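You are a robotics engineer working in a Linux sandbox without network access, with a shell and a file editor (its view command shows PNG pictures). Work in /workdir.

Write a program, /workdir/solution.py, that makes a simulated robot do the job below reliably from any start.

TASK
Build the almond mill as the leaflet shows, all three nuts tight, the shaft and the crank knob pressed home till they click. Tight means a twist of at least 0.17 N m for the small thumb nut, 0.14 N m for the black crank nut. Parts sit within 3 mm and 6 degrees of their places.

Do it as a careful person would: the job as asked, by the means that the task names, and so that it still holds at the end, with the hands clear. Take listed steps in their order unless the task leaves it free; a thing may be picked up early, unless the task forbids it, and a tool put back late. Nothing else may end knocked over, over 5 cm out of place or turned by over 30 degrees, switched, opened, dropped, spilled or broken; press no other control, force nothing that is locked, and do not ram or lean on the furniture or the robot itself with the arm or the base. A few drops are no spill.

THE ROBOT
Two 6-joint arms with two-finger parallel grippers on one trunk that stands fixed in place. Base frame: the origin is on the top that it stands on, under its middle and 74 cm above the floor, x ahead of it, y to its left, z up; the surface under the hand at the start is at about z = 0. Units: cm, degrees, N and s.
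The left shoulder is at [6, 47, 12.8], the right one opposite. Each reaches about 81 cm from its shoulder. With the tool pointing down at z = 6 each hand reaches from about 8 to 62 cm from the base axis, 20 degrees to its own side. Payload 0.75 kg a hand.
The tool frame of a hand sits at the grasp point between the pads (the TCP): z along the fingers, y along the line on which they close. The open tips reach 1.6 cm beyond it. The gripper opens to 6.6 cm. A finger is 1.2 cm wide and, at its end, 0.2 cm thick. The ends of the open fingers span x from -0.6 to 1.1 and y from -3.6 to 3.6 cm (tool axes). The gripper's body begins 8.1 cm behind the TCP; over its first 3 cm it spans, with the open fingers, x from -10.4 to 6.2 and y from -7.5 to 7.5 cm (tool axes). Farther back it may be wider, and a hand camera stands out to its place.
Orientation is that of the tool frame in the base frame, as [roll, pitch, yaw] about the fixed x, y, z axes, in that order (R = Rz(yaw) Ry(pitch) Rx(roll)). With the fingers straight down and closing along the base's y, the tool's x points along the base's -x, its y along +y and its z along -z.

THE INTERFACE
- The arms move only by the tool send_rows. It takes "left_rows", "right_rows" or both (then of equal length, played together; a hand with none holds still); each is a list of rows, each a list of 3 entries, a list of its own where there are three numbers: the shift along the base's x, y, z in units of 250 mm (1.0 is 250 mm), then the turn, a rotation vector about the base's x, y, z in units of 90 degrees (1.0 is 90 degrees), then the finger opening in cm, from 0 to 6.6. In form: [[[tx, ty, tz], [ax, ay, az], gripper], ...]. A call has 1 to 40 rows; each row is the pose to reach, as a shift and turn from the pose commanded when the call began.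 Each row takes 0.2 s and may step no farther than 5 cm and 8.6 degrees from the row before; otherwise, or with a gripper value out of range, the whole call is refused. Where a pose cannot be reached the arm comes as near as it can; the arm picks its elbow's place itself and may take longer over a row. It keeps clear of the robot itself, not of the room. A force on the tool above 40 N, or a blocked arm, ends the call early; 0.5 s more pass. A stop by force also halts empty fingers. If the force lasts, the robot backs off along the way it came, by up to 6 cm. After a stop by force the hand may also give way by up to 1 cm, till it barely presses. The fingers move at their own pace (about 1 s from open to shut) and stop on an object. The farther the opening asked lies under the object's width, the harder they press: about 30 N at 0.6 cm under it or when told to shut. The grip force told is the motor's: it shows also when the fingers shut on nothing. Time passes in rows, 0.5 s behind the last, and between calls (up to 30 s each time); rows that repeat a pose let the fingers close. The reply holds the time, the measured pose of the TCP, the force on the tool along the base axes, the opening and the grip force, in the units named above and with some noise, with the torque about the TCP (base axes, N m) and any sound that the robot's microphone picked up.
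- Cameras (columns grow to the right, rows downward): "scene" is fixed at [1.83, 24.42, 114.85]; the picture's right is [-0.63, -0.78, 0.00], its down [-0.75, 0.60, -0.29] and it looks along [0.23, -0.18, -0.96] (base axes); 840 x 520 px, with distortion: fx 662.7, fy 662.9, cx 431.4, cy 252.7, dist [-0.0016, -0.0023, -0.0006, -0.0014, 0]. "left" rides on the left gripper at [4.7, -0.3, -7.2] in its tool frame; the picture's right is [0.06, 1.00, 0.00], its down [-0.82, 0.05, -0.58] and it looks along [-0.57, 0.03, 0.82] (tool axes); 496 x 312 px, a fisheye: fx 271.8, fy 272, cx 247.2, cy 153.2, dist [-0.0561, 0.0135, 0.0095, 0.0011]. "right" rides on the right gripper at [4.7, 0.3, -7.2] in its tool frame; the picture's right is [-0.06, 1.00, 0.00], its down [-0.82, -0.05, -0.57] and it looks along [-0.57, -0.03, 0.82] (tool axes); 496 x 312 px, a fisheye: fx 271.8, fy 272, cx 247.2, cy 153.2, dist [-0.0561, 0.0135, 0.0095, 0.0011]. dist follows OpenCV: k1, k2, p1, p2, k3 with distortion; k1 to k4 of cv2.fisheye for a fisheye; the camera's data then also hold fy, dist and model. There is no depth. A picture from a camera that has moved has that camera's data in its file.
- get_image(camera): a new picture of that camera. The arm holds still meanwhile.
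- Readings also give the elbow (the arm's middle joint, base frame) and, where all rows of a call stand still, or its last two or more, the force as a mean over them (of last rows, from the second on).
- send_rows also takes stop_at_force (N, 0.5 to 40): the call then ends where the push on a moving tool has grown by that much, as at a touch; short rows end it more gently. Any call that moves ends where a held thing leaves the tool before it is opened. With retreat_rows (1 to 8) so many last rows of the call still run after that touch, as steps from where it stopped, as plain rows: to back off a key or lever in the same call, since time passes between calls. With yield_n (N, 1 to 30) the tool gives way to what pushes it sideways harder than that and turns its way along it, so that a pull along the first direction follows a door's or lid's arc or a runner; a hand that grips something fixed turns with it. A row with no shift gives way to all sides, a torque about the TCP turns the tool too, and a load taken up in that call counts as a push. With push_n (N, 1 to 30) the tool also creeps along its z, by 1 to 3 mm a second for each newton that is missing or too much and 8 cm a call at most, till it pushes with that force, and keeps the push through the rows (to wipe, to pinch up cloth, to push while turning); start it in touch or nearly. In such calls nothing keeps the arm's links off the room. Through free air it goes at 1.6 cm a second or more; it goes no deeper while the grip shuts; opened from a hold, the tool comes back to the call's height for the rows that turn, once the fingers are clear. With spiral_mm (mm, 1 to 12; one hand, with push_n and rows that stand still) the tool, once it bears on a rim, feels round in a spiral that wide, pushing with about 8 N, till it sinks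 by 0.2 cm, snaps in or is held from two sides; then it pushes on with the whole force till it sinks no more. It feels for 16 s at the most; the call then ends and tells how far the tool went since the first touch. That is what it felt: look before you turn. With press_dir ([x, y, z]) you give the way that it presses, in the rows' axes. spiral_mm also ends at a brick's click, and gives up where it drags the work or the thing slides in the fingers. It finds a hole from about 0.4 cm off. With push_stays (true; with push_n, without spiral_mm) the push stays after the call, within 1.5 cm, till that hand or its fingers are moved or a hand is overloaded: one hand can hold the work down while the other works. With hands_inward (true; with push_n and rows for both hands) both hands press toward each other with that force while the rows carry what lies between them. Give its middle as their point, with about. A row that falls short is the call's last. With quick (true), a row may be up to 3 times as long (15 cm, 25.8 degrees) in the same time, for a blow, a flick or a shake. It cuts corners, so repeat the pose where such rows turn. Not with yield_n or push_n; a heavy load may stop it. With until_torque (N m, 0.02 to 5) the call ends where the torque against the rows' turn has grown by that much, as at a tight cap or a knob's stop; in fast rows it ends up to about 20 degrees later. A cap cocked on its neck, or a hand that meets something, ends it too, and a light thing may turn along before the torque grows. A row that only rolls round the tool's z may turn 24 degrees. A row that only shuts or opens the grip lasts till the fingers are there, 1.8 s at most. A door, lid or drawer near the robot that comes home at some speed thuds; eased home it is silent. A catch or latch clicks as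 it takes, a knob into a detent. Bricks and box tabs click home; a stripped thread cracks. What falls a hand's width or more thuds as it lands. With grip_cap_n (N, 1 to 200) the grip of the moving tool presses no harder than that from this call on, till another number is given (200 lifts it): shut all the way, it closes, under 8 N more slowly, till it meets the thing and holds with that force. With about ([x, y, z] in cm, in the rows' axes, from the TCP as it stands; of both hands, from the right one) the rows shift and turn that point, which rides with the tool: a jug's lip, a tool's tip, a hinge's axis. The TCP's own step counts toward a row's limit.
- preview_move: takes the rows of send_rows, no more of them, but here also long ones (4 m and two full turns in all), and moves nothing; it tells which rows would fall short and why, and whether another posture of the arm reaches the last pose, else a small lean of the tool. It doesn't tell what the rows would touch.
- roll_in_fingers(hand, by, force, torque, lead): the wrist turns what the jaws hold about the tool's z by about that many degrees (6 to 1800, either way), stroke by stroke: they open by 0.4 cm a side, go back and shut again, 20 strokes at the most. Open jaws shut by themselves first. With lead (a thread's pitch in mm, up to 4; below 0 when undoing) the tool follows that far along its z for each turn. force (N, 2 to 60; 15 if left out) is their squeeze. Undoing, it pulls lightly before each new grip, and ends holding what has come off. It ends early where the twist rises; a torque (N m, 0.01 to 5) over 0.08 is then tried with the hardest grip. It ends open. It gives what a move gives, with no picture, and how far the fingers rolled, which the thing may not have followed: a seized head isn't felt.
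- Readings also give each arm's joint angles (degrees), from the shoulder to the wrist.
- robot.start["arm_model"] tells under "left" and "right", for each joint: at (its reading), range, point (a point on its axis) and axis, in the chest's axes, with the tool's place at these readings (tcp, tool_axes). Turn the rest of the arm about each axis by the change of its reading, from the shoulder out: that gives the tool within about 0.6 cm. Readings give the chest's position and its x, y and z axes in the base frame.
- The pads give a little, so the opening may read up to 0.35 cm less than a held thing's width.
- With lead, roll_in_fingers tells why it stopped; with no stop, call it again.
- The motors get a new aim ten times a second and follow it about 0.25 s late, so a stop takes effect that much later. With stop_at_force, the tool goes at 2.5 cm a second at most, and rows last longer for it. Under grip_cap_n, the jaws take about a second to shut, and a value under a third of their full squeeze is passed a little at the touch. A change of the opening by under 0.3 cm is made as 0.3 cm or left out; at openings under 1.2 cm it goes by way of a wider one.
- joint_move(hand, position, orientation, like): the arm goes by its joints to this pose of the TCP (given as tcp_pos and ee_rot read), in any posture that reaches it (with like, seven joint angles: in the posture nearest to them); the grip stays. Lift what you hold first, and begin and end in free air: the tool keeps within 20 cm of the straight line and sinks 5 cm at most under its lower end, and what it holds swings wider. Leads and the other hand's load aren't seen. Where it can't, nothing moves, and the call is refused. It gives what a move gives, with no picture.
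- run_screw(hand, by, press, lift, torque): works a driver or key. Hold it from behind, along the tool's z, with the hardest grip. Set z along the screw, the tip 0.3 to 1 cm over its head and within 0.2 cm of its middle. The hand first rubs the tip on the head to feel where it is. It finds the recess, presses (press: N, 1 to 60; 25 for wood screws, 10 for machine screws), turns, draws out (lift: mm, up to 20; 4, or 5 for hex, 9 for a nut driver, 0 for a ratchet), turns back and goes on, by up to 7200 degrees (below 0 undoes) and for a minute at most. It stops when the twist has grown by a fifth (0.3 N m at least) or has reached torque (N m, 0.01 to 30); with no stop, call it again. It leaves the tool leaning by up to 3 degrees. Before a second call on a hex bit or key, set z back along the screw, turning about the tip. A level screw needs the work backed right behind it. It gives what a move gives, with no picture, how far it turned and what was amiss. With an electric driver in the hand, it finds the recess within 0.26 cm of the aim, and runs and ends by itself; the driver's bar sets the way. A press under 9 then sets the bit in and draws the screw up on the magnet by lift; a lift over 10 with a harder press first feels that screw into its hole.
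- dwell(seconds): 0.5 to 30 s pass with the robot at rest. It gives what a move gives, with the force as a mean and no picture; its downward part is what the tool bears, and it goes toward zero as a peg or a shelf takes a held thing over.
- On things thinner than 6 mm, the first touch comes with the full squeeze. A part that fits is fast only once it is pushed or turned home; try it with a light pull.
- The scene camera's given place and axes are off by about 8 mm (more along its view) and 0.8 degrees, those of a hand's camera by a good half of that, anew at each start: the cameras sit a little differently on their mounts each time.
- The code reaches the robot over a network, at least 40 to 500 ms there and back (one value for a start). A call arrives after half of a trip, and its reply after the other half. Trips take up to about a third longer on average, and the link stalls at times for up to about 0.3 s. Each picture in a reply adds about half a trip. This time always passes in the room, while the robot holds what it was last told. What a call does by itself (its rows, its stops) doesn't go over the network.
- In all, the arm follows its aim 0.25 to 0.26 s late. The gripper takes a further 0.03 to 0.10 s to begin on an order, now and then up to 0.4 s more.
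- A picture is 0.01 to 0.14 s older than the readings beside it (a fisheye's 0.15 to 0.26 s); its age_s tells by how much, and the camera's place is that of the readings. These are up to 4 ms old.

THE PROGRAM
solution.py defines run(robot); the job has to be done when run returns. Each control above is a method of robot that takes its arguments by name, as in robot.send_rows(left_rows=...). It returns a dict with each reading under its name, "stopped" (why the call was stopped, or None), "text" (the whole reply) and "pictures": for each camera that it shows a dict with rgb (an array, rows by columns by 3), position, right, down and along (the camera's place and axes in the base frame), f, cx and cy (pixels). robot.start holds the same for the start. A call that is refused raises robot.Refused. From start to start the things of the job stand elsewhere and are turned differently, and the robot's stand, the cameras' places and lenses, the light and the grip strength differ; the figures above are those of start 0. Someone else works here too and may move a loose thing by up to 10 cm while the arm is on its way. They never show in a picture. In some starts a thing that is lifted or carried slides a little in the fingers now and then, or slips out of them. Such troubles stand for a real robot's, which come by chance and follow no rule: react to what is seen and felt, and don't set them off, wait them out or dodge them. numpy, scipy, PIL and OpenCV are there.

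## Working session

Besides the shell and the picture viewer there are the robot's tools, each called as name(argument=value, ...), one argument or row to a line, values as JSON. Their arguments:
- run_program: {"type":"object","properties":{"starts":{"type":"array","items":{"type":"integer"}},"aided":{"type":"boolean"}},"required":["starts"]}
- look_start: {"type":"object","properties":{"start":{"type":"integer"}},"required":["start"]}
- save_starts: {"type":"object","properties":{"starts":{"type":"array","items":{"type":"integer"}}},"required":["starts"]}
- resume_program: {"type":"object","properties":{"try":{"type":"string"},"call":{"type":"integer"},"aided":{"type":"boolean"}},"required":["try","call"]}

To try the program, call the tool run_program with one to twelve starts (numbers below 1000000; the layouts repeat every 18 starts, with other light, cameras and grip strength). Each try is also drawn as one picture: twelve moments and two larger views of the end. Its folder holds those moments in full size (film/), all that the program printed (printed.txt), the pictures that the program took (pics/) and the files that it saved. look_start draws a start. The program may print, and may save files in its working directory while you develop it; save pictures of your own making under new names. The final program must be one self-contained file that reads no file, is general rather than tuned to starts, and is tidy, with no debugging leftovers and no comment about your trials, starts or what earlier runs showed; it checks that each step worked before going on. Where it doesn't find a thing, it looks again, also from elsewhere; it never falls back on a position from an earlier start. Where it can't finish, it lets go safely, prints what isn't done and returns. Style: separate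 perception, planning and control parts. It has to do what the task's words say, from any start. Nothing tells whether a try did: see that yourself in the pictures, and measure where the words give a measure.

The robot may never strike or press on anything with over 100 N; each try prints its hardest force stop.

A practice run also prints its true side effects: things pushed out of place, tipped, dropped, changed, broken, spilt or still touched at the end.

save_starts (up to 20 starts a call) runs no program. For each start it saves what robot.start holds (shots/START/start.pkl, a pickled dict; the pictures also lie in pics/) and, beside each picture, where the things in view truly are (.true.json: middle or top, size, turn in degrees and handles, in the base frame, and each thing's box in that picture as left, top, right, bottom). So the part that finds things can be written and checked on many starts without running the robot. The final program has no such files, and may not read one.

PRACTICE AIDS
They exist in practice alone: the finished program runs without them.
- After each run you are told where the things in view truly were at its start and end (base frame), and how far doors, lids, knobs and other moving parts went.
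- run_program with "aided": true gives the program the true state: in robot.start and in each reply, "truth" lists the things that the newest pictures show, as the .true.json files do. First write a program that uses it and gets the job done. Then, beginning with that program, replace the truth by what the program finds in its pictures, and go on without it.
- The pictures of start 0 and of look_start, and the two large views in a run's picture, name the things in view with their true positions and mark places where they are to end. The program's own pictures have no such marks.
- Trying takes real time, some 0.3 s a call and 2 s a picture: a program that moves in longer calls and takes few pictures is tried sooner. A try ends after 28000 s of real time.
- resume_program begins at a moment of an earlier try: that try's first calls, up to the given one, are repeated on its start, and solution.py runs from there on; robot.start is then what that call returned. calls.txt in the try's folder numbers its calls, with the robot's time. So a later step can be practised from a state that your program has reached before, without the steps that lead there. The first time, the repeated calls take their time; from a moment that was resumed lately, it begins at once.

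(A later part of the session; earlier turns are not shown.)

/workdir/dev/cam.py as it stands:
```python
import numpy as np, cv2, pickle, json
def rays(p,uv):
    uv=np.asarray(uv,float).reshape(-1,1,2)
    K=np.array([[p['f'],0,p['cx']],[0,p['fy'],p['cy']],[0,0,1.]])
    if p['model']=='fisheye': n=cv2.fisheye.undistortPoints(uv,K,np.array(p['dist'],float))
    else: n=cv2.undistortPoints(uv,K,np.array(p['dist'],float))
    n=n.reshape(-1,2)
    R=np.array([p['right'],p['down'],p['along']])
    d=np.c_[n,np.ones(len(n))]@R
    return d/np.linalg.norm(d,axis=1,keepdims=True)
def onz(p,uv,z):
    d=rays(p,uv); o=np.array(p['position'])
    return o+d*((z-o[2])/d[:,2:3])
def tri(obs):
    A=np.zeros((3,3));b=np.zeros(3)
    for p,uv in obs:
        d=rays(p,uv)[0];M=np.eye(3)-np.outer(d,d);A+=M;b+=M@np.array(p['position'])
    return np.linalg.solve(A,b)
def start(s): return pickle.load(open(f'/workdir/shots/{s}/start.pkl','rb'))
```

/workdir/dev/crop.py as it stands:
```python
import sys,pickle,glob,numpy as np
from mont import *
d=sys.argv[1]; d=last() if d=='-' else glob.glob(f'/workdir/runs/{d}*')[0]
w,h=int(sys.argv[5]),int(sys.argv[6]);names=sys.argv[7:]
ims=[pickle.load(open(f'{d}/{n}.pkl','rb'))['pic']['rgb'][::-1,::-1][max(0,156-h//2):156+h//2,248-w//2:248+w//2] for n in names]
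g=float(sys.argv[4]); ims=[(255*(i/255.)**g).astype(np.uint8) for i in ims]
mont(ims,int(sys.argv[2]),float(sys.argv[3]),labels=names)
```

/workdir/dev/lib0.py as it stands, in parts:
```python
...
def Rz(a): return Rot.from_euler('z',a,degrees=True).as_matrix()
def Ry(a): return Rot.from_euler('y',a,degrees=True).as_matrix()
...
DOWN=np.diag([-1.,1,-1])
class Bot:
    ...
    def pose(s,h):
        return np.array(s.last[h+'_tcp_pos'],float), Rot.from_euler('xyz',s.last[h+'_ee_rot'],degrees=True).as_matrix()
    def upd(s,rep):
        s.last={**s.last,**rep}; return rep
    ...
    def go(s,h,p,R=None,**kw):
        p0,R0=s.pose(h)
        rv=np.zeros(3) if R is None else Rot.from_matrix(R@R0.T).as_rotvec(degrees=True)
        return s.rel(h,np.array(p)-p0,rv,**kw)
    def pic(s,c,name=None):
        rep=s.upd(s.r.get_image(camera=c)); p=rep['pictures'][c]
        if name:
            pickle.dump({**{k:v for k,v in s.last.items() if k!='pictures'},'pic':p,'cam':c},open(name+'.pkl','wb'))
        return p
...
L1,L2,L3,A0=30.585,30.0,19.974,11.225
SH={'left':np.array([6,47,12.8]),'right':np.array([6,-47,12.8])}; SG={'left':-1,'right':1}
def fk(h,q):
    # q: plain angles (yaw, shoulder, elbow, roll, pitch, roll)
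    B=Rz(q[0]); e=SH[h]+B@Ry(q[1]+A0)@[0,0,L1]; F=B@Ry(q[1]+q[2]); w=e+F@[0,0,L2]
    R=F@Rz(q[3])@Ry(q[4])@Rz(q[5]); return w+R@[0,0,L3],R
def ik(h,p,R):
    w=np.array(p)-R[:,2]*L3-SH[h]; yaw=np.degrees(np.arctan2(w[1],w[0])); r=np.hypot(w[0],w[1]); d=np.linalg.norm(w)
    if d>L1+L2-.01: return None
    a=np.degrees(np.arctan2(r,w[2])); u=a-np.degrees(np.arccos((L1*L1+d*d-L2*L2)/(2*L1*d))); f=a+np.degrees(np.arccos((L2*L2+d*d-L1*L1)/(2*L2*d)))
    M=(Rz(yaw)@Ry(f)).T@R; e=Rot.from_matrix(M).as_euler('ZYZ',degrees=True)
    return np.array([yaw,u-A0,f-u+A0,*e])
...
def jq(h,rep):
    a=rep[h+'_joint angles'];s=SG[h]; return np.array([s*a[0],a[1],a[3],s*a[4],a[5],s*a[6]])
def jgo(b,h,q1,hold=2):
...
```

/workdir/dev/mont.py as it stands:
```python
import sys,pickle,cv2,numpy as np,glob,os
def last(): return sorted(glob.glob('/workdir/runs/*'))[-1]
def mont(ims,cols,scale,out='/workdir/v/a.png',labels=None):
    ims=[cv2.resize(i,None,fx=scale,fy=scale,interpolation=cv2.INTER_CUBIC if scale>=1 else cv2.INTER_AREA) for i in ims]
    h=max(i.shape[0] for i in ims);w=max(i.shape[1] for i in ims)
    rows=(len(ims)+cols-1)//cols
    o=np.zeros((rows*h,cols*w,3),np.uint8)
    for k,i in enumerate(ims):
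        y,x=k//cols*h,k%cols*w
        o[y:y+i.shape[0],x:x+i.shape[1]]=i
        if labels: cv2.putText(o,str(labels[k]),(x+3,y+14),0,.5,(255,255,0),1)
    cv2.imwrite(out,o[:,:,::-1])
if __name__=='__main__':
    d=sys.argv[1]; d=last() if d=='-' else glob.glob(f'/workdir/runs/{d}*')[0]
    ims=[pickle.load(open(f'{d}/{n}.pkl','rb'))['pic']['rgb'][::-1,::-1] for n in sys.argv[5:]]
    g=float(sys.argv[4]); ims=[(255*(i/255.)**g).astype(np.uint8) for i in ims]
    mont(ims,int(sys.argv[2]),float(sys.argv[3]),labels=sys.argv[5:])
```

View /workdir/v/a.png

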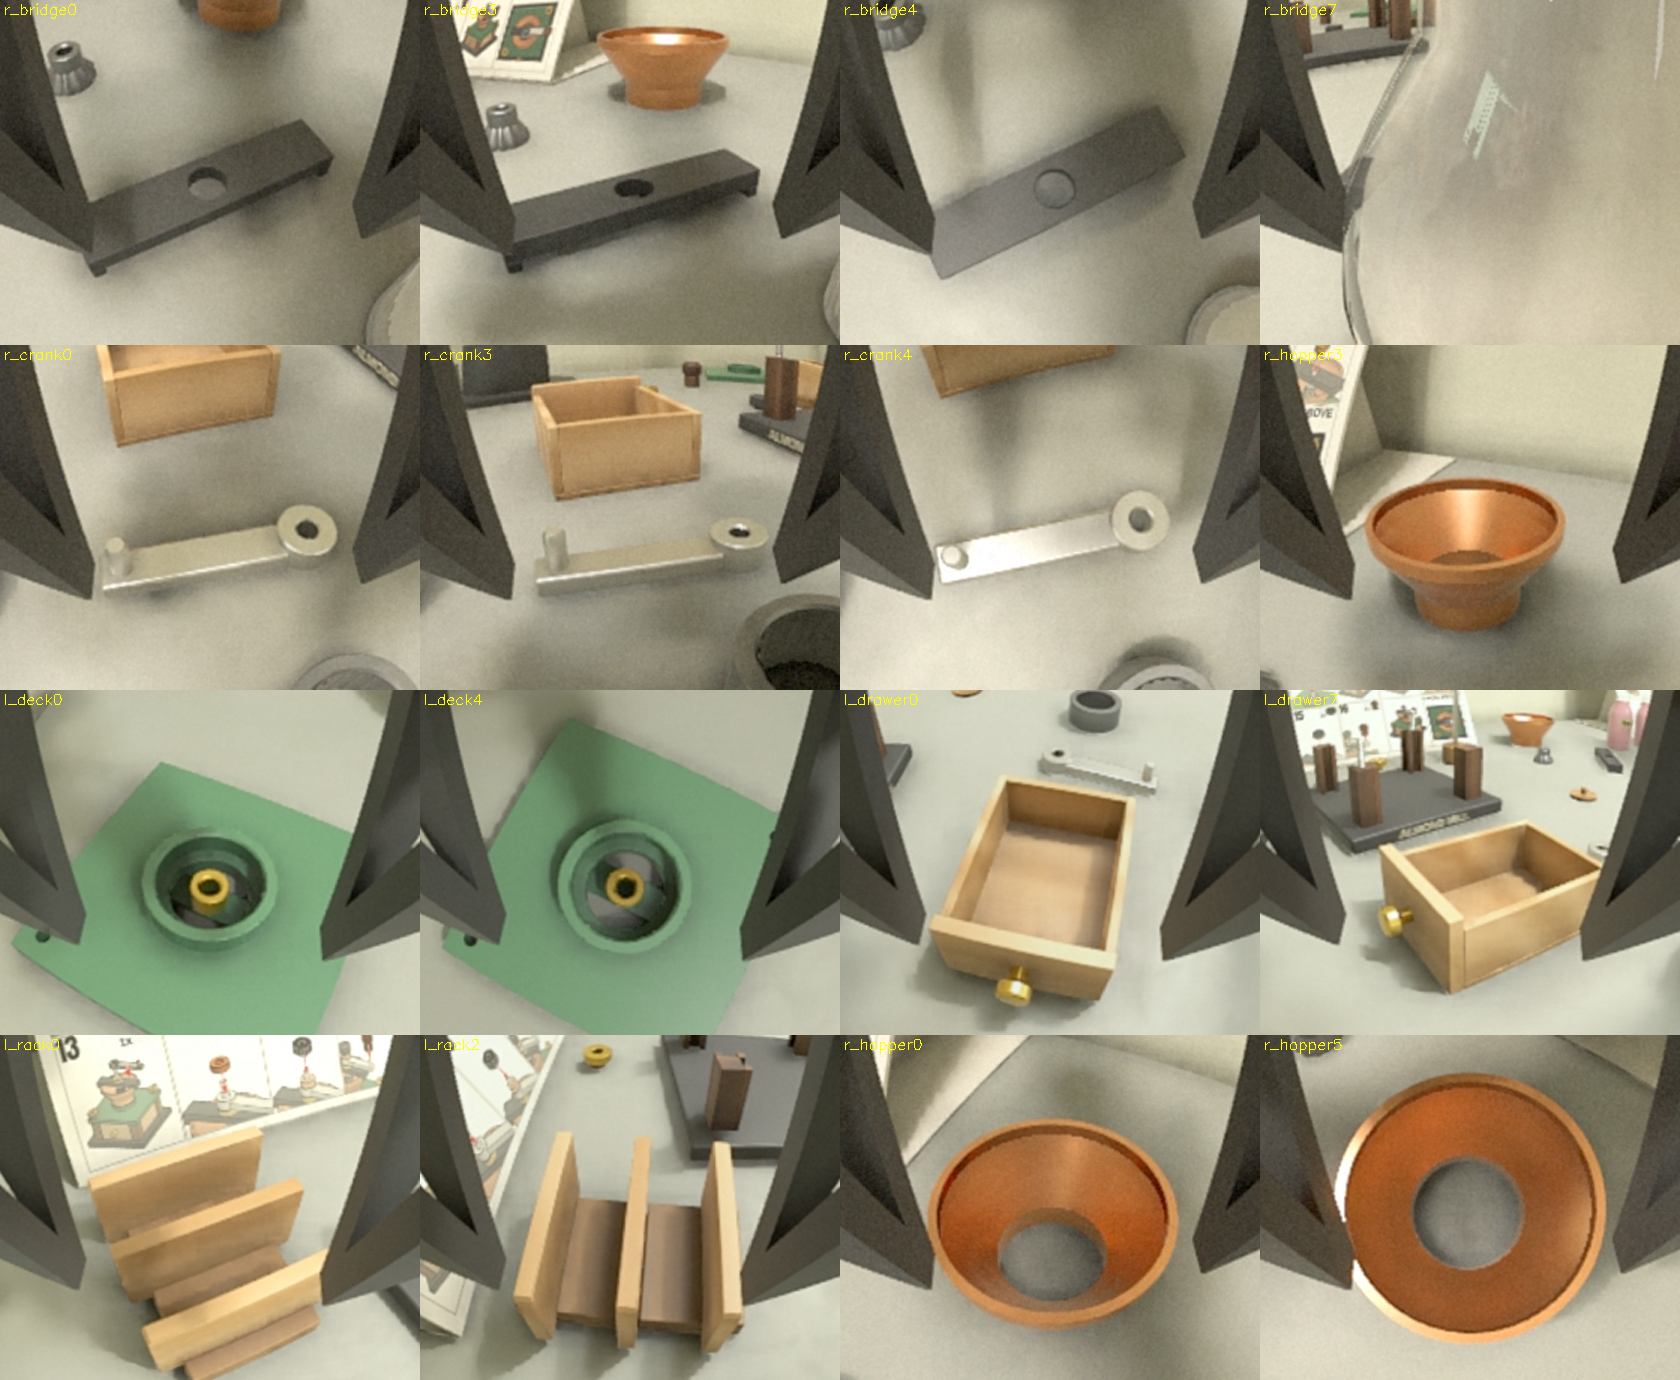

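```bash
cd /workdir/dev; cat > sfm1.py <<'E'
import sys,glob,pickle,numpy as np,cv2,os
from cam import *
d=glob.glob('/workdir/runs/'+sys.argv[1]+'*')[0]
V={os.path.basename(f)[:-4]:pickle.load(open(f,'rb')) for f in sorted(glob.glob(d+'/[lr]_*.pkl'))}
V={k:v for k,v in V.items() if 'grip' not in k}
mask={}
for h in 'lr':
    m=np.percentile([v['pic']['rgb'].mean(2) for k,v in V.items() if k[0]==h],85,axis=0)
    mask[h]=cv2.erode((m>95).astype(np.uint8),np.ones((11,11)))
sift=cv2.SIFT_create(contrastThreshold=0.015,enable_precise_upscale=True)
F={}
for k,v in V.items():
    g=cv2.cvtColor(v['pic']['rgb'],cv2.COLOR_RGB2GRAY)
    kp,de=sift.detectAndCompute(g,mask[k[0]])
    s=[i for i,x in enumerate(kp) if x.size<9]
    if len(s)<15: continue
    de=de[s];de=np.sqrt(de/de.sum(1,keepdims=True))
    uv=np.array([kp[i].pt for i in s]);F[k]=(uv,de,rays(v['pic'],uv))
K=list(F);M={}
for i,a in enumerate(K):
    for b in K[:i]:
        S=F[a][1]@F[b][1].T;D=np.sqrt(np.maximum(2-2*S,0))
        j=D.argmin(1);p=np.partition(D,1,axis=1)
        ok=(p[:,0]<.78*p[:,1])&(D.argmin(0)[j]==np.arange(len(j)))
        ia=np.where(ok)[0];ib=j[ok]
        if len(ia)<14: continue
        def nrm(k,idx):
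            P=V[k]['pic'];r=F[k][2][idx]@np.array([P['right'],P['down'],P['along']]).T;return r[:,:2]/r[:,2:]
        E,inl=cv2.findEssentialMat(nrm(a,ia),nrm(b,ib),np.eye(3),cv2.RANSAC,.999,1/272)
        inl=inl.ravel()>0
        if inl.sum()>=14 and inl.mean()>.5: M[a,b]=(ia[inl],ib[inl])
par={}
def find(x):
    while par.setdefault(x,x)!=x: par[x]=par[par[x]];x=par[x]
    return x
for (a,b),(ia,ib) in M.items():
    for i,j in zip(ia,ib): par[find((a,i))]=find((b,j))
import collections
T=collections.defaultdict(list)
for x in list(par): T[find(x)].append(x)
T=[[(k,F[k][0][i]) for k,i in t] for t in T.values() if len(t)>=3 and len(set(k for k,_ in t))==len(t)]
c=collections.Counter(k for t in T for k,_ in t)
print(len(M),len(T),sum(map(len,T)),len(c),sum(v>25 for v in c.values()))
pickle.dump(T,open(f'tracks{sys.argv[1]}.pkl','wb'))
E
time python3 sfm1.py 005
cat > sfm2.py <<'E'
import sys,glob,pickle,numpy as np,cv2,os,collections
from cam import *
from lib0 import *
import scipy.sparse as sp, scipy.sparse.linalg as sl
np.set_printoptions(precision=2,suppress=True,linewidth=170)
d=glob.glob('/workdir/runs/'+sys.argv[1]+'*')[0]
T=pickle.load(open(f'tracks{sys.argv[1]}.pkl','rb'))
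c=collections.Counter(k for t in T for k,_ in t)
K=[k for k in sorted(c) if c[k]>25]
T=[[o for o in t if o[0] in K] for t in T];T=[t for t in T if len(t)>=3]
V={k:pickle.load(open(f'{d}/{k}.pkl','rb')) for k in K}
X=np.array([tri([(V[k]['pic'],uv) for k,uv in t]) for t in T])
ci=np.array([K.index(k) for t in T for k,_ in t]);pi=np.array([i for i,t in enumerate(T) for _ in t]);uv=np.array([u for t in T for _,u in t])
C0=np.array([V[k]['pic']['position'] for k in K]);R0=np.array([Rot.from_matrix(np.array([V[k]['pic'][a] for a in('right','down','along')]).T).as_matrix() for k in K])
C=C0.copy();R=R0.copy();P=V[K[0]]['pic'];kk=P['dist']
hand=np.array([k[0]=='r' for k in K]).astype(int)
I=np.zeros((2,3))
def proj(x):
    r=np.hypot(x[:,0],x[:,1]);th=np.arctan2(r,x[:,2]);t2=th*th
    s=th*(1+t2*(kk[0]+t2*(kk[1]+t2*(kk[2]+t2*kk[3]))))/r
    i=I[hand[ci]]
    return np.c_[x[:,0]*s*(P['f']+i[:,0])+P['cx']+i[:,1],x[:,1]*s*(P['fy']+i[:,0])+P['cy']+i[:,2]]
n=len(ci);nc=len(K)
for it,sc in enumerate([20]*6+[8]*5+[3]*5+[1.5]*5+[.7]*12):
    x=np.einsum('nji,nj->ni',R[ci],X[pi]-C[ci]);u=proj(x);r=u-uv
    J=np.stack([(proj(x+e*1e-4)-u)/1e-4 for e in np.eye(3)],2)
    JX=J@R[ci].transpose(0,2,1);Jr=np.cross(J,x[:,None,:])
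    w=1/np.sqrt(1+(r**2).sum(1)/sc**2)
    JI=np.zeros((n,2,3));JI[:,:,0]=(u-[P['cx'],P['cy']])/272;JI[:,0,1]=1;JI[:,1,2]=1
    vals=np.concatenate([-JX,Jr,JX,JI],2)*w[:,None,None]
    cols=np.concatenate([ci[:,None]*6+np.arange(6),6*nc+6+pi[:,None]*3+np.arange(3),6*nc+hand[ci][:,None]*3+np.arange(3)],1)
    A=sp.csr_matrix((vals.ravel(),(np.repeat(np.arange(2*n),12),np.repeat(cols,2,0).ravel())))
    pw=np.r_[np.tile([.5]*3+[1]*3,nc),[1e6 if it<24 else .01]*6,np.zeros(3*len(X))]
    pr=np.r_[np.c_[C-C0,np.zeros((nc,3))].ravel(),I.ravel(),np.zeros(3*len(X))]
    H=A.T@A;H=H+sp.diags(pw+(.3 if it<12 else .01))
    dx=-sl.spsolve(H.tocsc(),A.T@(r*w[:,None]).ravel()+pw*pr)
    dc=dx[:6*nc].reshape(-1,6);C+=dc[:,:3];R=R@Rot.from_rotvec(dc[:,3:]).as_matrix();X+=dx[6*nc+6:].reshape(-1,3);I+=dx[6*nc:6*nc+6].reshape(2,3)
print('median px',np.median(np.hypot(*r.T)),'intr',I)
out={}
for i,k in enumerate(K):
    s=ci==i;Jc=(np.concatenate([-JX,Jr],2)*w[:,None,None])[s].reshape(-1,6)
    out[k]=dict(C=C[i],R=R[i],C0=C0[i],R0=R0[i],H=Jc.T@Jc,q=jq(V[k]['cam'],V[k]))
    if i%4==0: print(k,c[k],out[k]['q'],C[i]-C0[i],Rot.from_matrix(R[i]@R0[i].T).as_rotvec(degrees=True))
pickle.dump((out,X),open(f'ba{sys.argv[1]}.pkl','wb'))
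E
time python3 sfm2.py 005
```

```text
2468 1779 10729 114 92
median px 0.3017073225071826 intr [[-0.22 -0.06  0.95]
 [ 0.51  0.69  0.86]]
l_base0 75 [-52.   13.2  89.6  -0.   76.4  -0.6] [ 0.09 -0.23  0.32] [-1.94  0.64 -0.37]
l_base4 37 [-51.8  40.9  46.    0.1 117.9  -0.1] [ 0.5  -0.45  0.53] [-2.27  1.12 -0.72]
l_drawer3 26 [-77.  -30.2 147.    0.4  37.2  -0.2] [-0.08 -0.04 -0.51] [-1.46  0.35  0.15]
l_nut3 62 [-42.4 -39.3 164.5   1.1  29.5  -0.5] [-0.45 -0.51 -0.47] [-1.43  0.01  0.4 ]
l_rack2 39 [-21.4  14.   94.4  -0.   71.2  66.7] [-0.01  0.12 -0.17] [-2.93  0.61 -0.12]
l_rack6 63 [-39.6  21.   86.8  29.8  80.5  71.8] [ 0.22 -0.4   0.15] [-1.62  2.65  0.53]
l_w1 100 [-39.8   3.1  62.8  -9.6 118.1 -72.2] [0.1  0.23 0.35] [-1.71  0.17 -1.3 ]
l_w13 101 [-26.4  15.7  70.3   1.9 119.1   8.2] [ 0.29 -0.25  0.01] [-2.88  0.41 -0.5 ]
l_w17 115 [-31.8  13.5  69.1 -16.7 101.  -85.6] [0.57 0.15 0.57] [-1.93  0.32 -0.99]
l_w20 120 [-59.   14.   71.5   1.6  93.1 -28.8] [-0.05 -0.1   0.29] [-1.55  0.29 -0.79]
l_w24 167 [-25.6   8.8  73.   -0.  103.8   4.3] [-0.06  0.04  0.06] [-2.5   0.17 -0.76]
l_w28 135 [-53.8  31.1  47.4  -0.2 100.3 -40.7] [ 0.16 -0.11  0.63] [-1.48  0.41 -0.92]
l_w5 174 [-38.7 -44.9 133.7  -3.   70.5  10.5] [-0.42 -0.08 -0.29] [-1.86  0.26 -0.57]
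l_w9 181 [-63.9  -2.7  89.    7.5  90.  -63.8] [-0.1  -0.21  0.34] [-1.01  0.65 -0.58]
r_disc3 54 [ 57.3   2.5 131.2   1.   20.7  -1.7] [ 0.52 -0.68 -0.69] [ 0.64 -0.84  0.96]
r_spacer8 33 [ 89.7 -18.5 154.8 -37.2  43.2 105.2] [-0.08  0.1   0.03] [ 0.75 -0.19  0.1 ]
r_w11 115 [ 44.4   7.5  75.9  -3.1 106.4 -15.6] [-0.16  0.22  0.03] [-1.22 -1.76 -1.12]
r_w15 202 [ 44.2  -9.9 105.7   7.7  68.  -25.3] [-0.25 -0.13 -0.06] [-0.79 -1.18 -0.91]
r_w19 160 [70.  38.6 40.2 -7.5 96.7 50.2] [-0.28  0.45 -0.64] [-0.3  -1.73 -1.14]
r_w22 70 [50.1 17.  66.6  2.3 99.3 68.1] [ 0.53  0.22 -0.29] [-0.84 -1.36 -1.01]
r_w26 228 [58.1 -1.3 79.8 -0.9 96.6 12.8] [-0.28  0.25 -0.2 ] [-0.52 -1.6  -1.2 ]
r_w3 228 [55.5 -7.4 95.  -3.8 81.8 21.7] [-0.18  0.28 -0.24] [-0.45 -1.65 -1.01]
r_w7 86 [ 49.7  30.2  55.8   7.1 102.1  44. ] [ 0.1   0.41 -0.41] [-1.28 -1.63 -1.24]
real	3m24.960s
user	5m48.522s
sys	0m2.304s

real	0m36.918s
user	0m33.841s
sys	0m1.189s
```

```bash
cd /workdir/dev; cat > sfm3.py <<'E'
import sys,pickle,numpy as np
from lib0 import *
from scipy.optimize import least_squares
np.set_printoptions(precision=2,suppress=True,linewidth=170)
out,X=pickle.load(open(f'ba{sys.argv[1]}.pkl','rb'))
K=list(out);H={'l':'left','r':'right'}
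# nominal mount
mount={}
for h in 'lr':
    ps=[];Rs=[]
    for k in K:
        if k[0]!=h: continue
        p,R=fk(H[h],out[k]['q']);ps.append(R.T@(out[k]['C0']-p));Rs.append(R.T@out[k]['R0'])
    mount[h]=(np.mean(ps,0),Rot.from_matrix(Rs).mean().as_matrix());print(np.round(mount[h][0],3).tolist(),np.std(ps,0),np.round(mount[h][1].T,4).tolist())
def torque(h,q):
    B=Rz(q[0]); s=SH[h]; u=B@Ry(q[1]); e=s+B@Ry(q[1]+A0)@[0,0,L1]; F=B@Ry(q[1]+q[2]); w=e+F@[0,0,L2]
    G=F@Rz(q[3]);R=G@Ry(q[4])@Rz(q[5])
    ms=[(.79,s+u@[2,0,22.6]),(.32,e+F[:,2]*10.6),(.41,e+F[:,2]*25),(.115,w+R[:,2]*4.6),(.6,w+R@[-.7,0,10.5])]
    t=lambda o,a,m:sum(np.cross(p-o,[0,0,-9.81*x])@a for x,p in m)/100
    return np.array([0,t(s,B[:,1],ms),t(e,B[:,1],ms[1:]),t(w,F[:,2],ms[3:]),t(w,G[:,1],ms[3:]),t(w,R[:,2],ms[4:])])
for k in K:
    o=out[k];m=mount[k[0]];R=o['R0']@m[1].T;q=ik(H[k[0]],o['C0']-R@m[0],R);o['q']=q;o['t']=torque(H[k[0]],q)
    Cv=np.linalg.inv(o['H'])*.4**2+np.diag([.01**2]*3+[3e-4**2]*3);o['W']=np.linalg.cholesky(np.linalg.inv(Cv)).T
def feats(o,names):
    q=np.radians(o['q']);D={'off':np.ones(6),'comp':o['t'],'back':np.tanh(o['t']/.05)*[0,0,0,1,1,1],'sin':np.sin(q),'cos':np.cos(q),'gain':q}
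    return np.array([D[n] for n in names])
def fit(names,verbose=False):
    n=len(names)*6+6
    def res(x,raw=False):
        G=Rot.from_rotvec(x[:3],degrees=True).as_matrix();r=[]
        for k in K:
            o=out[k];y=x[7+n*(k[0]=='r'):][:n];m=mount[k[0]]
            p,R=fk(H[k[0]],o['q']+(y[6:].reshape(-1,6)*feats(o,names)).sum(0))
            C=p+R@(m[0]+y[:3]);Rc=R@Rot.from_rotvec(y[3:6],degrees=True).as_matrix()@m[1]
            C=G@(C-[35,0,20])*(1+x[6]/100)+[35,0,20]+x[3:6];Rc=G@Rc
            e=np.r_[C-o['C'],Rot.from_matrix(o['R'].T@Rc).as_rotvec()]
            r.append(e if raw else o['W']@e)
        return np.array(r) if raw else np.r_[np.ravel(r),x*.5]
    s=least_squares(res,np.zeros(7+2*n),loss='soft_l1',f_scale=2,max_nfev=12)
    e=res(s.x,True)
    print(names,'cost %.0f'%s.cost,'med mm',np.median(abs(e[:,:3]),0)*10,'deg',np.degrees(np.median(abs(e[:,3:]),0)))
    print(s.x[:7]);print(np.hstack([s.x[7:7+n].reshape(-1,6),s.x[7+n:].reshape(-1,6)]))
    return e
if __name__=='__main__':
  for names in (['off'],['off','comp'],['off','comp','back'],['off','comp','back','gain']): e=fit(names)
E
time OMP_NUM_THREADS=1 python3 sfm3.py 005
```

```text
[4.803, -0.246, -7.17] [0.04 0.05 0.03] [[0.0593, 0.9982, 0.0006], [-0.8159, 0.0488, -0.5762], [-0.5752, 0.0336, 0.8173]]
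[4.756, 0.205, -7.112] [0.04 0.02 0.02] [[-0.0615, 0.9981, 0.001], [-0.8161, -0.0497, -0.5757], [-0.5746, -0.0362, 0.8177]]
['off'] cost 1179 med mm [0.48 0.44 0.47] deg [0.09 0.08 0.04]
[-1.11 -0.16  0.07  0.32 -0.58 -0.68  0.25]
[[ 0.19 -0.19 -1.11 -0.13 -0.57  0.71  0.01  0.56 -0.07 -0.04 -0.14  0.88]
 [ 0.73 -0.2  -0.16 -1.34  0.78  0.7   0.69 -0.24  0.12 -1.11 -0.92  0.93]]
['off', 'comp'] cost 4034 med mm [1.81 1.02 0.66] deg [0.16 0.23 0.12]
[-0.71 -0.26 -0.2   0.19 -0.13 -0.26  0.09]
[[ 0.04 -0.21 -0.61  0.15 -0.41  0.31  0.24  0.39  0.23  0.07 -0.19  0.34]
 [ 0.17 -0.07  0.   -1.27  0.15  0.29 -0.07  0.06 -0.05 -0.97 -0.38  0.37]
 [-0.   -0.04  0.03  0.01  0.08  0.   -0.    0.01 -0.1   0.01  0.01 -0.  ]]
['off', 'comp', 'back'] cost 3807 med mm [1.6  1.07 0.71] deg [0.17 0.2  0.11]
[-0.73 -0.24 -0.18  0.18 -0.13 -0.25  0.09]
[[ 0.04 -0.21 -0.6   0.11 -0.42  0.32  0.24  0.4   0.23  0.06 -0.2   0.36]
 [ 0.18 -0.08  0.01 -1.27  0.16  0.31 -0.05  0.06 -0.05 -1.   -0.4   0.4 ]
 [ 0.   -0.03  0.01  0.01  0.04  0.    0.    0.01 -0.09  0.    0.02 -0.  ]
 [-0.    0.   -0.   -0.02  0.1   0.   -0.    0.    0.    0.07 -0.02 -0.  ]]
['off', 'comp', 'back', 'gain'] cost 1813 med mm [0.67 0.67 0.55] deg [0.09 0.13 0.05]
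[-1.16 -0.12  0.24  0.4  -0.67 -0.81  0.1 ]
[[ 0.29 -0.18 -1.3  -0.18 -0.66  0.88 -0.05  0.62 -0.09 -0.07 -0.17  1.01]
 [ 0.95 -0.15 -0.18 -1.37  0.74  0.86  0.62 -0.26  0.01 -1.05 -0.82  1.06]
 [ 0.   -0.    0.01  0.04  0.21  0.    0.   -0.04  0.05 -0.01 -0.06  0.  ]
 [ 0.   -0.    0.   -0.   -0.06  0.01  0.   -0.    0.   -0.07  0.05  0.  ]
 [ 0.11 -0.01  0.02  0.04  0.06  0.08  0.23  0.29 -0.02 -0.2   0.02  0.06]]
real	0m33.730s
user	0m31.725s
sys	0m0.135s
```

```bash
cd /workdir/dev; python3 - <<'E'
s=open('sfm3.py').read()
s=s.replace("s=least_squares(res,np.zeros(7+2*n),loss='soft_l1',f_scale=2,max_nfev=12)","s=gn(res,np.zeros(7+2*n))")
s=s.replace("def fit(","""class S: pass
def gn(res,x):
    for it in range(3):
        r=res(x);J=np.array([(res(x+e*1e-3)-r)/1e-3 for e in np.eye(len(x))]).T;dx=0*x;w=np.ones(len(r))
        for k in range(20):
            dx=-np.linalg.lstsq(J*w[:,None],r*w,rcond=None)[0];w=(1+((r+J@dx)/2)**2)**-.25
        x=x+dx
    s=S();s.x=x;s.cost=(4*(np.sqrt(1+(res(x)/2)**2)-1)).sum();return s
def fit(""")
open('sfm3.py','w').write(s)
E
time OMP_NUM_THREADS=1 python3 sfm3.py 005
```

```text
[4.803, -0.246, -7.17] [0.04 0.05 0.03] [[0.0593, 0.9982, 0.0006], [-0.8159, 0.0488, -0.5762], [-0.5752, 0.0336, 0.8173]]
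[4.756, 0.205, -7.112] [0.04 0.02 0.02] [[-0.0615, 0.9981, 0.001], [-0.8161, -0.0497, -0.5757], [-0.5746, -0.0362, 0.8177]]
['off'] cost 1154 med mm [0.47 0.42 0.5 ] deg [0.08 0.08 0.05]
[-1.1  -0.18  0.05  0.3  -0.58 -0.65  0.23]
[[ 0.19 -0.19 -1.1  -0.12 -0.56  0.71  0.03  0.55 -0.04 -0.05 -0.16  0.85]
 [ 0.73 -0.19 -0.11 -1.35  0.73  0.69  0.66 -0.16  0.01 -1.09 -0.86  0.9 ]]
['off', 'comp'] cost 1138 med mm [0.47 0.42 0.45] deg [0.08 0.08 0.05]
[-1.1  -0.17  0.07  0.28 -0.56 -0.65  0.22]
[[ 0.19 -0.19 -1.1  -0.13 -0.57  0.72  0.03  0.55 -0.04 -0.05 -0.15  0.85]
 [ 0.73 -0.06 -0.25 -1.35  0.74  0.7   0.63 -0.19  0.1  -1.09 -0.87  0.9 ]
 [ 0.   -0.01  0.02 -0.05 -0.03  0.54  0.    0.   -0.02 -0.12  0.07 -1.11]]
['off', 'comp', 'back'] cost 1132 med mm [0.48 0.43 0.46] deg [0.07 0.07 0.05]
[-1.1  -0.17  0.07  0.28 -0.55 -0.65  0.21]
[[ 0.19 -0.19 -1.11 -0.13 -0.57  0.72  0.03  0.54 -0.04 -0.04 -0.16  0.85]
 [ 0.73 -0.05 -0.24 -1.35  0.74  0.7   0.62 -0.19  0.07 -1.08 -0.88  0.89]
 [ 0.   -0.01  0.02 -0.   -0.07  0.02  0.    0.   -0.01 -0.13  0.25 -0.04]
 [-0.    0.    0.   -0.01  0.01  0.39 -0.    0.   -0.    0.   -0.03 -0.74]]
['off', 'comp', 'back', 'gain'] cost 1072 med mm [0.43 0.43 0.5 ] deg [0.06 0.08 0.03]
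[-1.11 -0.17  0.05  0.32 -0.57 -0.73 -0.04]
[[ 0.21 -0.2  -1.11 -0.15 -0.54  0.71  0.05  0.54 -0.06 -0.05 -0.15  0.84]
 [ 0.92 -0.42 -0.1  -1.35  1.05  0.7   0.48 -0.29 -0.36 -1.08 -0.86  0.89]
 [ 0.    0.02 -0.02 -0.61 -0.19 -0.02 -0.   -0.    0.03 -0.3   0.08  0.01]
 [ 0.    0.    0.   -0.02  0.01 -0.36 -0.    0.    0.    0.   -0.02  0.17]
 [ 0.22 -0.09  0.01 -0.42 -0.12 -0.01  0.19  0.22  0.17 -0.05  0.08  0.04]]
real	0m9.191s
user	0m8.570s
sys	0m0.128s
```

```bash
cd /workdir; python3 dev/mont.py 005 3 1.1 0.55 l_grip6.6 l_grip2 l_grip0 r_grip6.6 r_grip2 r_grip0; python3 -c "
import pickle
for h,H in (('l','left'),('r','right')):
  for g in (6.6,5,3.5,2,1,0):
    d=pickle.load(open(f'runs/005_start0/{h}_grip{g}.pkl','rb'));print(h,g,d[H+'_gripper_width'],d[H+'_grip_force'],d['time_s'],end='; ')
"
```

```text
l 6.6 6.59 0.1 22.9; l 5 4.99 0.1 14.0; l 3.5 3.5 0.0 15.7; l 2 2.0 0.2 17.3; l 1 0.99 0.0 19.0; l 0 0.0 23.7 20.6; r 6.6 6.56 0.0 577.6; r 5 4.99 0.1 568.5; r 3.5 3.5 0.1 570.1; r 2 2.0 0.0 572.0; r 1 0.99 0.0 573.7; r 0 0.0 23.7 575.3; 
```

View /workdir/v/a.png

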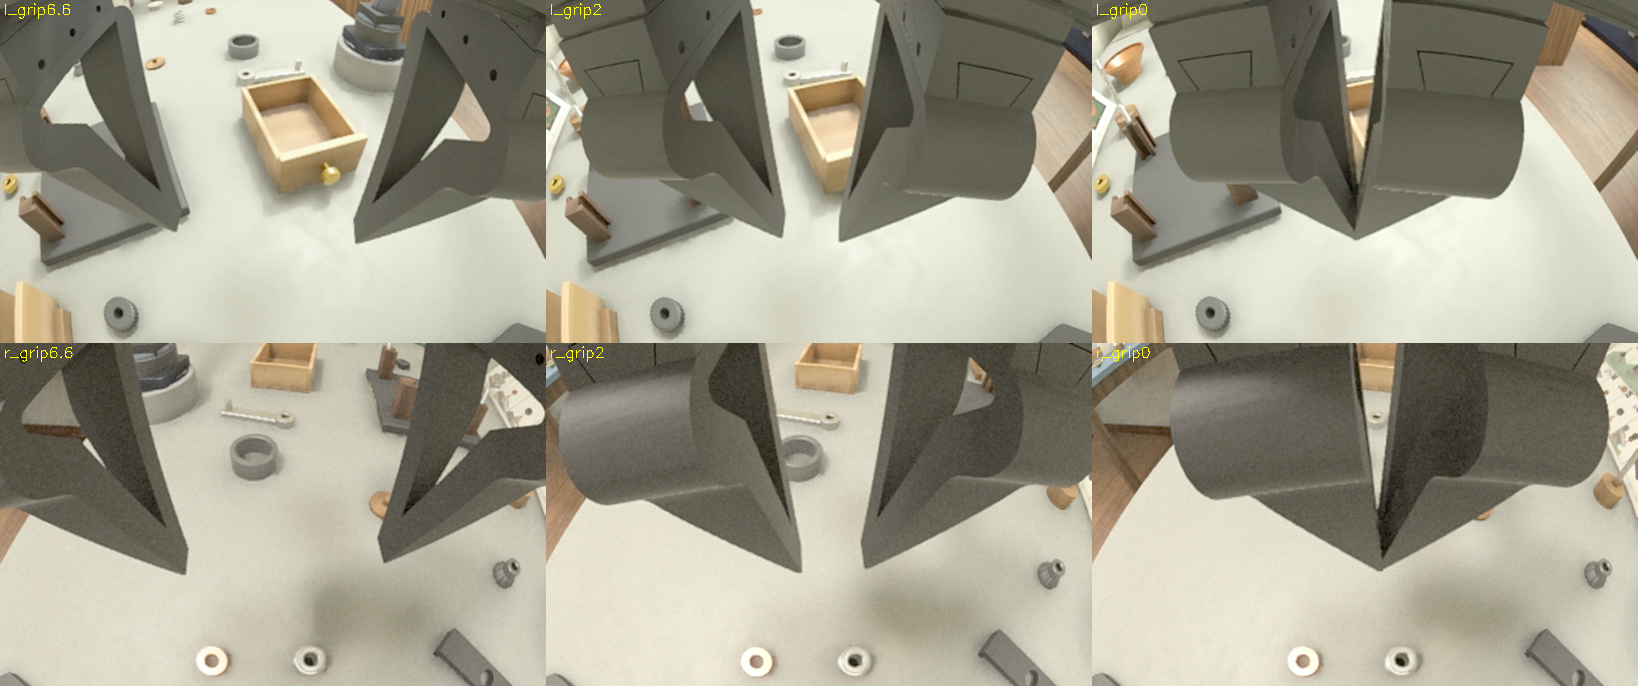

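```bash
cd /workdir; cat > dev/e4.py <<'E'
def run(robot):
    import os
    print('cwd',os.getcwd())
    b=Bot(robot); h='left'
    cp,cR=b.pose(h); cR=DOWN.copy(); log=[]
    def send(q1,hold=0,n=None):
        nonlocal cp,cR
        q0=ik(h,cp,cR); n=n or int(np.ceil(max(abs(q1-q0).max()/2.5,1)))
        P=[fk(h,q0+(q1-q0)*(i+1)/n) for i in range(n)];P+=[P[-1]]*hold
        rep=b.upd(robot.send_rows(left_rows=[[list((p-cp)/25),list(Rot.from_matrix(R@cR.T).as_rotvec(degrees=True)/90),6.6] for p,R in P]))
        cp,cR=P[-1]; log.append((q1.copy(),{k:v for k,v in rep.items() if k.startswith('left') or k in('time_s','stopped')}))
    b.go('right',[25,-30,25],DOWN)
    t0=time.time()
    for p,R in (([35,10,16],Rz(-50)@DOWN),([30,35,12],Rz(-20)@Ry(-30)@DOWN)):
        q=ik(h,p,R); send(q); send(q); send(q,10)
        for d in (2,-2,2,0): send(q+d); send(q+d,3)
        for d in np.r_[np.arange(0,2.6,.15),np.arange(2.4,0,-.3)]: send(q+d,1)
    print('calls',len(log),time.time()-t0)
    pickle.dump(log,open('servo.pkl','wb'))
    jgo(b,'right',ik('right',[33,-8,22],Rz(70)@Ry(-55)@DOWN))
    b.grip['left']=3
    for i,a in enumerate((-110,-20,70,-200)):
        q=ik('left',[38,8,14],Rz(-50)@DOWN); q[5]-=a+50
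        jgo(b,'left',q); b.pic('right',f'g{i}')
E
cat dev/lib0.py dev/e4.py > solution.py
```

```text
(no output)
```

run_program(
  starts=[0],
  aided=true,
)

```text
start 0: the program ran to its end; ended at 129 s after 86 calls; force stops 0; side effects: none; picture: runs/006_start0/film.png
truly, at the start (base frame, cm): mill base middle [35.1, 9.7, 4.5], turned -81.0 degrees; side panel middle [40.6, 26.5, 2.9], turned -90.0 degrees; side panel middle [44.6, 26.5, 2.9], turned -90.0 degrees; side panel middle [48.6, 26.5, 2.9], turned -90.0 degrees; meal drawer middle [14.6, 11.1, 2.4], turned -176.0 degrees; green deck plate middle [44.7, 48.4, 1.1], turned -112.0 degrees; cone burr middle [42.8, -15.3, 1.1], turned -162.0 degrees; ring burr middle [15.8, -8.7, 1.1], turned -176.0 degrees; feed worm middle [24.7, -25.8, 1.1], turned -54.0 degrees; copper hopper middle [53.8, -20.3, 2.4], turned 97.0 degrees; black bridge middle [39.4, -25.7, 0.7], turned 146.0 degrees; brass bush middle [49.2, 7.3, 0.8], turned 128.0 degrees; mill crank middle [13.9, -1.2, 1.1], turned 178.0 degrees; copper spacer middle [18.5, -27.5, 0.4], turned 46.0 degrees; small thumb nut middle [12.6, 36.4, 0.8], turned -168.0 degrees; small thumb nut middle [22.8, 31.7, 0.8], turned -32.0 degrees
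truly, at the end (base frame, cm): mill base middle [35.1, 9.7, 4.5], turned -81.0 degrees; side panel middle [40.6, 26.5, 2.9], turned -90.0 degrees; side panel middle [44.6, 26.5, 2.9], turned -90.0 degrees; side panel middle [48.6, 26.5, 2.9], turned -90.0 degrees; meal drawer middle [14.6, 11.1, 2.4], turned -176.0 degrees; green deck plate middle [44.7, 48.4, 1.1], turned -112.0 degrees; cone burr middle [42.8, -15.3, 1.1], turned -162.0 degrees; ring burr middle [15.8, -8.7, 1.1], turned -176.0 degrees; feed worm middle [24.7, -25.8, 1.1], turned -54.0 degrees; copper hopper middle [53.8, -20.3, 2.4], turned 97.0 degrees; black bridge middle [39.4, -25.7, 0.7], turned 146.0 degrees; brass bush middle [49.2, 7.3, 0.8], turned 128.0 degrees; mill crank middle [13.9, -1.2, 1.1], turned 178.0 degrees; copper spacer middle [18.5, -27.5, 0.4], turned 46.0 degrees; small thumb nut middle [12.6, 36.4, 0.8], turned -168.0 degrees; small thumb nut middle [22.8, 31.7, 0.8], turned -32.0 degrees
cwd /workdir/runs/006_start0
calls 74 44.47328162193298
```

```bash
cd /workdir; python3 dev/crop.py - 4 1.8 0.55 230 312 g0 g1 g2 g3; cd dev; python3 - <<'E'
from lib0 import *
import glob
np.set_printoptions(precision=2,suppress=True,linewidth=170,sign=' ',floatmode='fixed')
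log=pickle.load(open(sorted(glob.glob('/workdir/runs/*'))[-1]+'/servo.pkl','rb'))
def jac(q):
    p,R=fk('left',q);J=[]
    for e in np.eye(6):
        p2,R2=fk('left',q+e*1e-3);J.append(np.r_[(p2-p)/100,Rot.from_matrix(R2@R.T).as_rotvec()]/np.radians(1e-3))
    return np.array(J)
E=[];Tq=[]
for i,(qc,r) in enumerate(log):
    q=ik('left',r['left_tcp_pos'],Rot.from_euler('xyz',r['left_ee_rot'],degrees=True).as_matrix())
    t=jac(q)@np.r_[r['left_wrist_force'],r['left_ft_torque']];E.append(qc-q);Tq.append(t)
    if i<24 or 36<i<48: print(i,r['time_s'],'%.2f'%qc[0],qc-q,t)
E=np.array(E);Tq=np.array(Tq)
for s in (slice(0,37),slice(37,None)): print([np.round(np.polyfit(np.radians(E[s,j]),Tq[s,j],1),2).tolist() for j in range(6)])
E
```

```text
0 6.4 -51.91 [-0.26 -0.15  1.30  0.12 -1.65 -0.06] [ 0.43 -1.23 -1.09  0.21 -0.17 -0.08]
1 7.3 -51.91 [-0.25 -0.10  0.98  0.12 -1.38 -0.16] [ 0.58 -1.69 -1.36  0.29 -0.17 -0.07]
2 10.2 -51.91 [-0.24 -0.17  0.96  0.12 -1.38 -0.25] [ 0.01 -0.79 -0.71  0.04 -0.10 -0.05]
3 11.2 -49.91 [ 0.23  0.03  0.99  0.28 -1.12 -0.03] [ 0.08 -1.19 -1.06 -0.07 -0.30 -0.06]
4 12.7 -49.91 [ 0.20 -0.03  0.90  0.19 -1.17  0.03] [-0.48 -0.82 -0.94 -0.28 -0.40 -0.04]
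5 13.8 -53.91 [ 0.04 -1.44 -0.12 -0.30 -1.42 -0.00] [ 0.01  1.34  0.96  0.12  0.18  0.07]
6 15.4 -53.91 [ 0.02 -1.37  0.23 -0.23 -1.43 -0.03] [-0.10  1.79  1.69  0.07  0.45  0.02]
7 16.5 -49.91 [ 0.09  0.10  0.92  0.20 -1.03  0.13] [ 0.07 -1.14 -1.13 -0.04 -0.39 -0.05]
8 18.0 -49.91 [ 0.08 -0.15  1.03  0.18 -1.27 -0.09] [-0.41 -0.78 -0.24 -0.24  0.17 -0.11]
9 19.1 -51.91 [-0.22 -1.61  0.40 -0.02 -1.68 -0.43] [-0.16  1.23 -0.16  0.07 -0.70  0.11]
10 20.6 -51.91 [-0.24 -1.42  0.40  0.07 -1.37 -0.35] [ 0.25  0.83 -0.78  0.22 -1.02  0.09]
11 21.7 -51.91 [-0.24 -1.43  0.47  0.07 -1.44 -0.34] [ 0.76  0.96 -0.41  0.41 -0.80  0.11]
12 22.9 -51.76 [-0.05 -1.19  0.54  0.22 -1.29 -0.15] [ 0.20  1.54  0.51  0.07 -0.43 -0.03]
13 24.0 -51.61 [ 0.09 -1.04  0.69  0.08 -1.56 -0.00] [ 0.37  0.69  0.53  0.08 -0.02 -0.01]
14 25.3 -51.46 [ 0.21 -0.93  0.95  0.03 -1.59  0.13] [ 0.21  0.92  0.71  0.03  0.06 -0.04]
15 26.4 -51.31 [ 0.36 -0.78  1.09  0.08 -1.82  0.18] [-0.19  0.10  0.42 -0.18  0.16 -0.10]
16 27.6 -51.16 [ 0.44 -0.61  1.06  0.12 -1.41  0.06] [-0.52 -0.30 -0.97 -0.32 -0.74 -0.08]
17 28.7 -51.01 [ 0.44 -0.52  1.15  0.16 -1.64 -0.04] [-0.17 -0.13  0.47 -0.19  0.38 -0.09]
18 29.8 -50.86 [ 0.35 -0.31  0.75  0.30 -1.10 -0.13] [-0.22 -0.64 -1.46 -0.23 -0.78 -0.11]
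19 31.0 -50.71 [ 0.33 -0.20  0.90 -0.06 -1.41 -0.13] [-0.11 -1.09 -0.37 -0.08  0.21  0.05]
20 32.1 -50.56 [ 0.41 -0.05  0.90  0.09 -1.21  0.04] [-0.59 -1.14 -0.71 -0.30 -0.06 -0.01]
21 33.2 -50.41 [ 0.40 -0.09  1.09  0.23 -1.41 -0.07] [-0.40 -0.82 -0.56 -0.26 -0.08 -0.05]
22 34.4 -50.26 [ 0.46 -0.19  1.03 -0.03 -1.50 -0.01] [-0.56 -0.69 -0.08 -0.29  0.22  0.04]
23 35.5 -50.11 [ 0.38 -0.00  0.71  0.10 -1.01 -0.08] [ 0.08 -0.93 -0.94 -0.09 -0.32 -0.08]
37 56.9 -30.43 [ 0.82  0.26  1.19  0.09 -2.51 -0.19] [-0.16 -0.28 -2.01  0.03 -0.99  0.01]
38 57.8 -30.43 [ 0.79  0.40  0.99  0.02 -2.26 -0.16] [-0.34 -0.33 -2.04 -0.00 -0.98  0.05]
39 60.8 -30.43 [ 0.83  0.39  0.92 -0.11 -2.19  0.08] [-0.22 -0.65 -2.24  0.04 -0.95  0.03]
40 61.8 -28.43 [ 0.25  1.40  0.95  1.09 -2.12 -1.00] [-0.33 -0.66 -1.24 -0.29 -0.54 -0.13]
41 63.3 -28.43 [ 0.22  1.26  0.90  0.85 -2.26 -1.02] [-0.22 -0.46 -0.82 -0.14 -0.41 -0.05]
42 64.4 -32.43 [-0.20  0.16  0.12  0.09 -2.32 -0.56] [ 0.34  1.05  1.38  0.31  0.48  0.17]
43 66.0 -32.43 [-0.22  0.21  0.29  0.17 -2.31 -0.51] [ 0.25  1.37  2.04  0.19  0.73  0.11]
44 67.1 -28.43 [ 0.92  0.89  1.19  0.47 -2.10  0.20] [-0.56 -0.64 -1.13 -0.42 -0.44 -0.15]
45 68.6 -28.43 [ 0.84  0.80  1.02  0.45 -2.04  0.07] [-0.15 -0.37 -0.59 -0.23 -0.21 -0.14]
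46 69.6 -30.43 [-0.16  0.10  0.09  0.22 -2.34 -0.61] [ 0.32  1.08  1.48  0.22  0.51  0.09]
47 71.1 -30.43 [-0.01  0.12  0.22  0.14 -2.30 -0.33] [ 0.55  1.23  1.61  0.35  0.50  0.12]
[[-38.28, -0.01], [-91.74, -1.05], [-58.49, 0.55], [-35.9, 0.02], [-45.29, -1.26], [-14.32, -0.04]]
[[-32.77, 0.01], [-88.27, 1.17], [-170.23, 1.64], [-31.65, 0.24], [-71.65, -2.9], [0.85, 0.01]]
```

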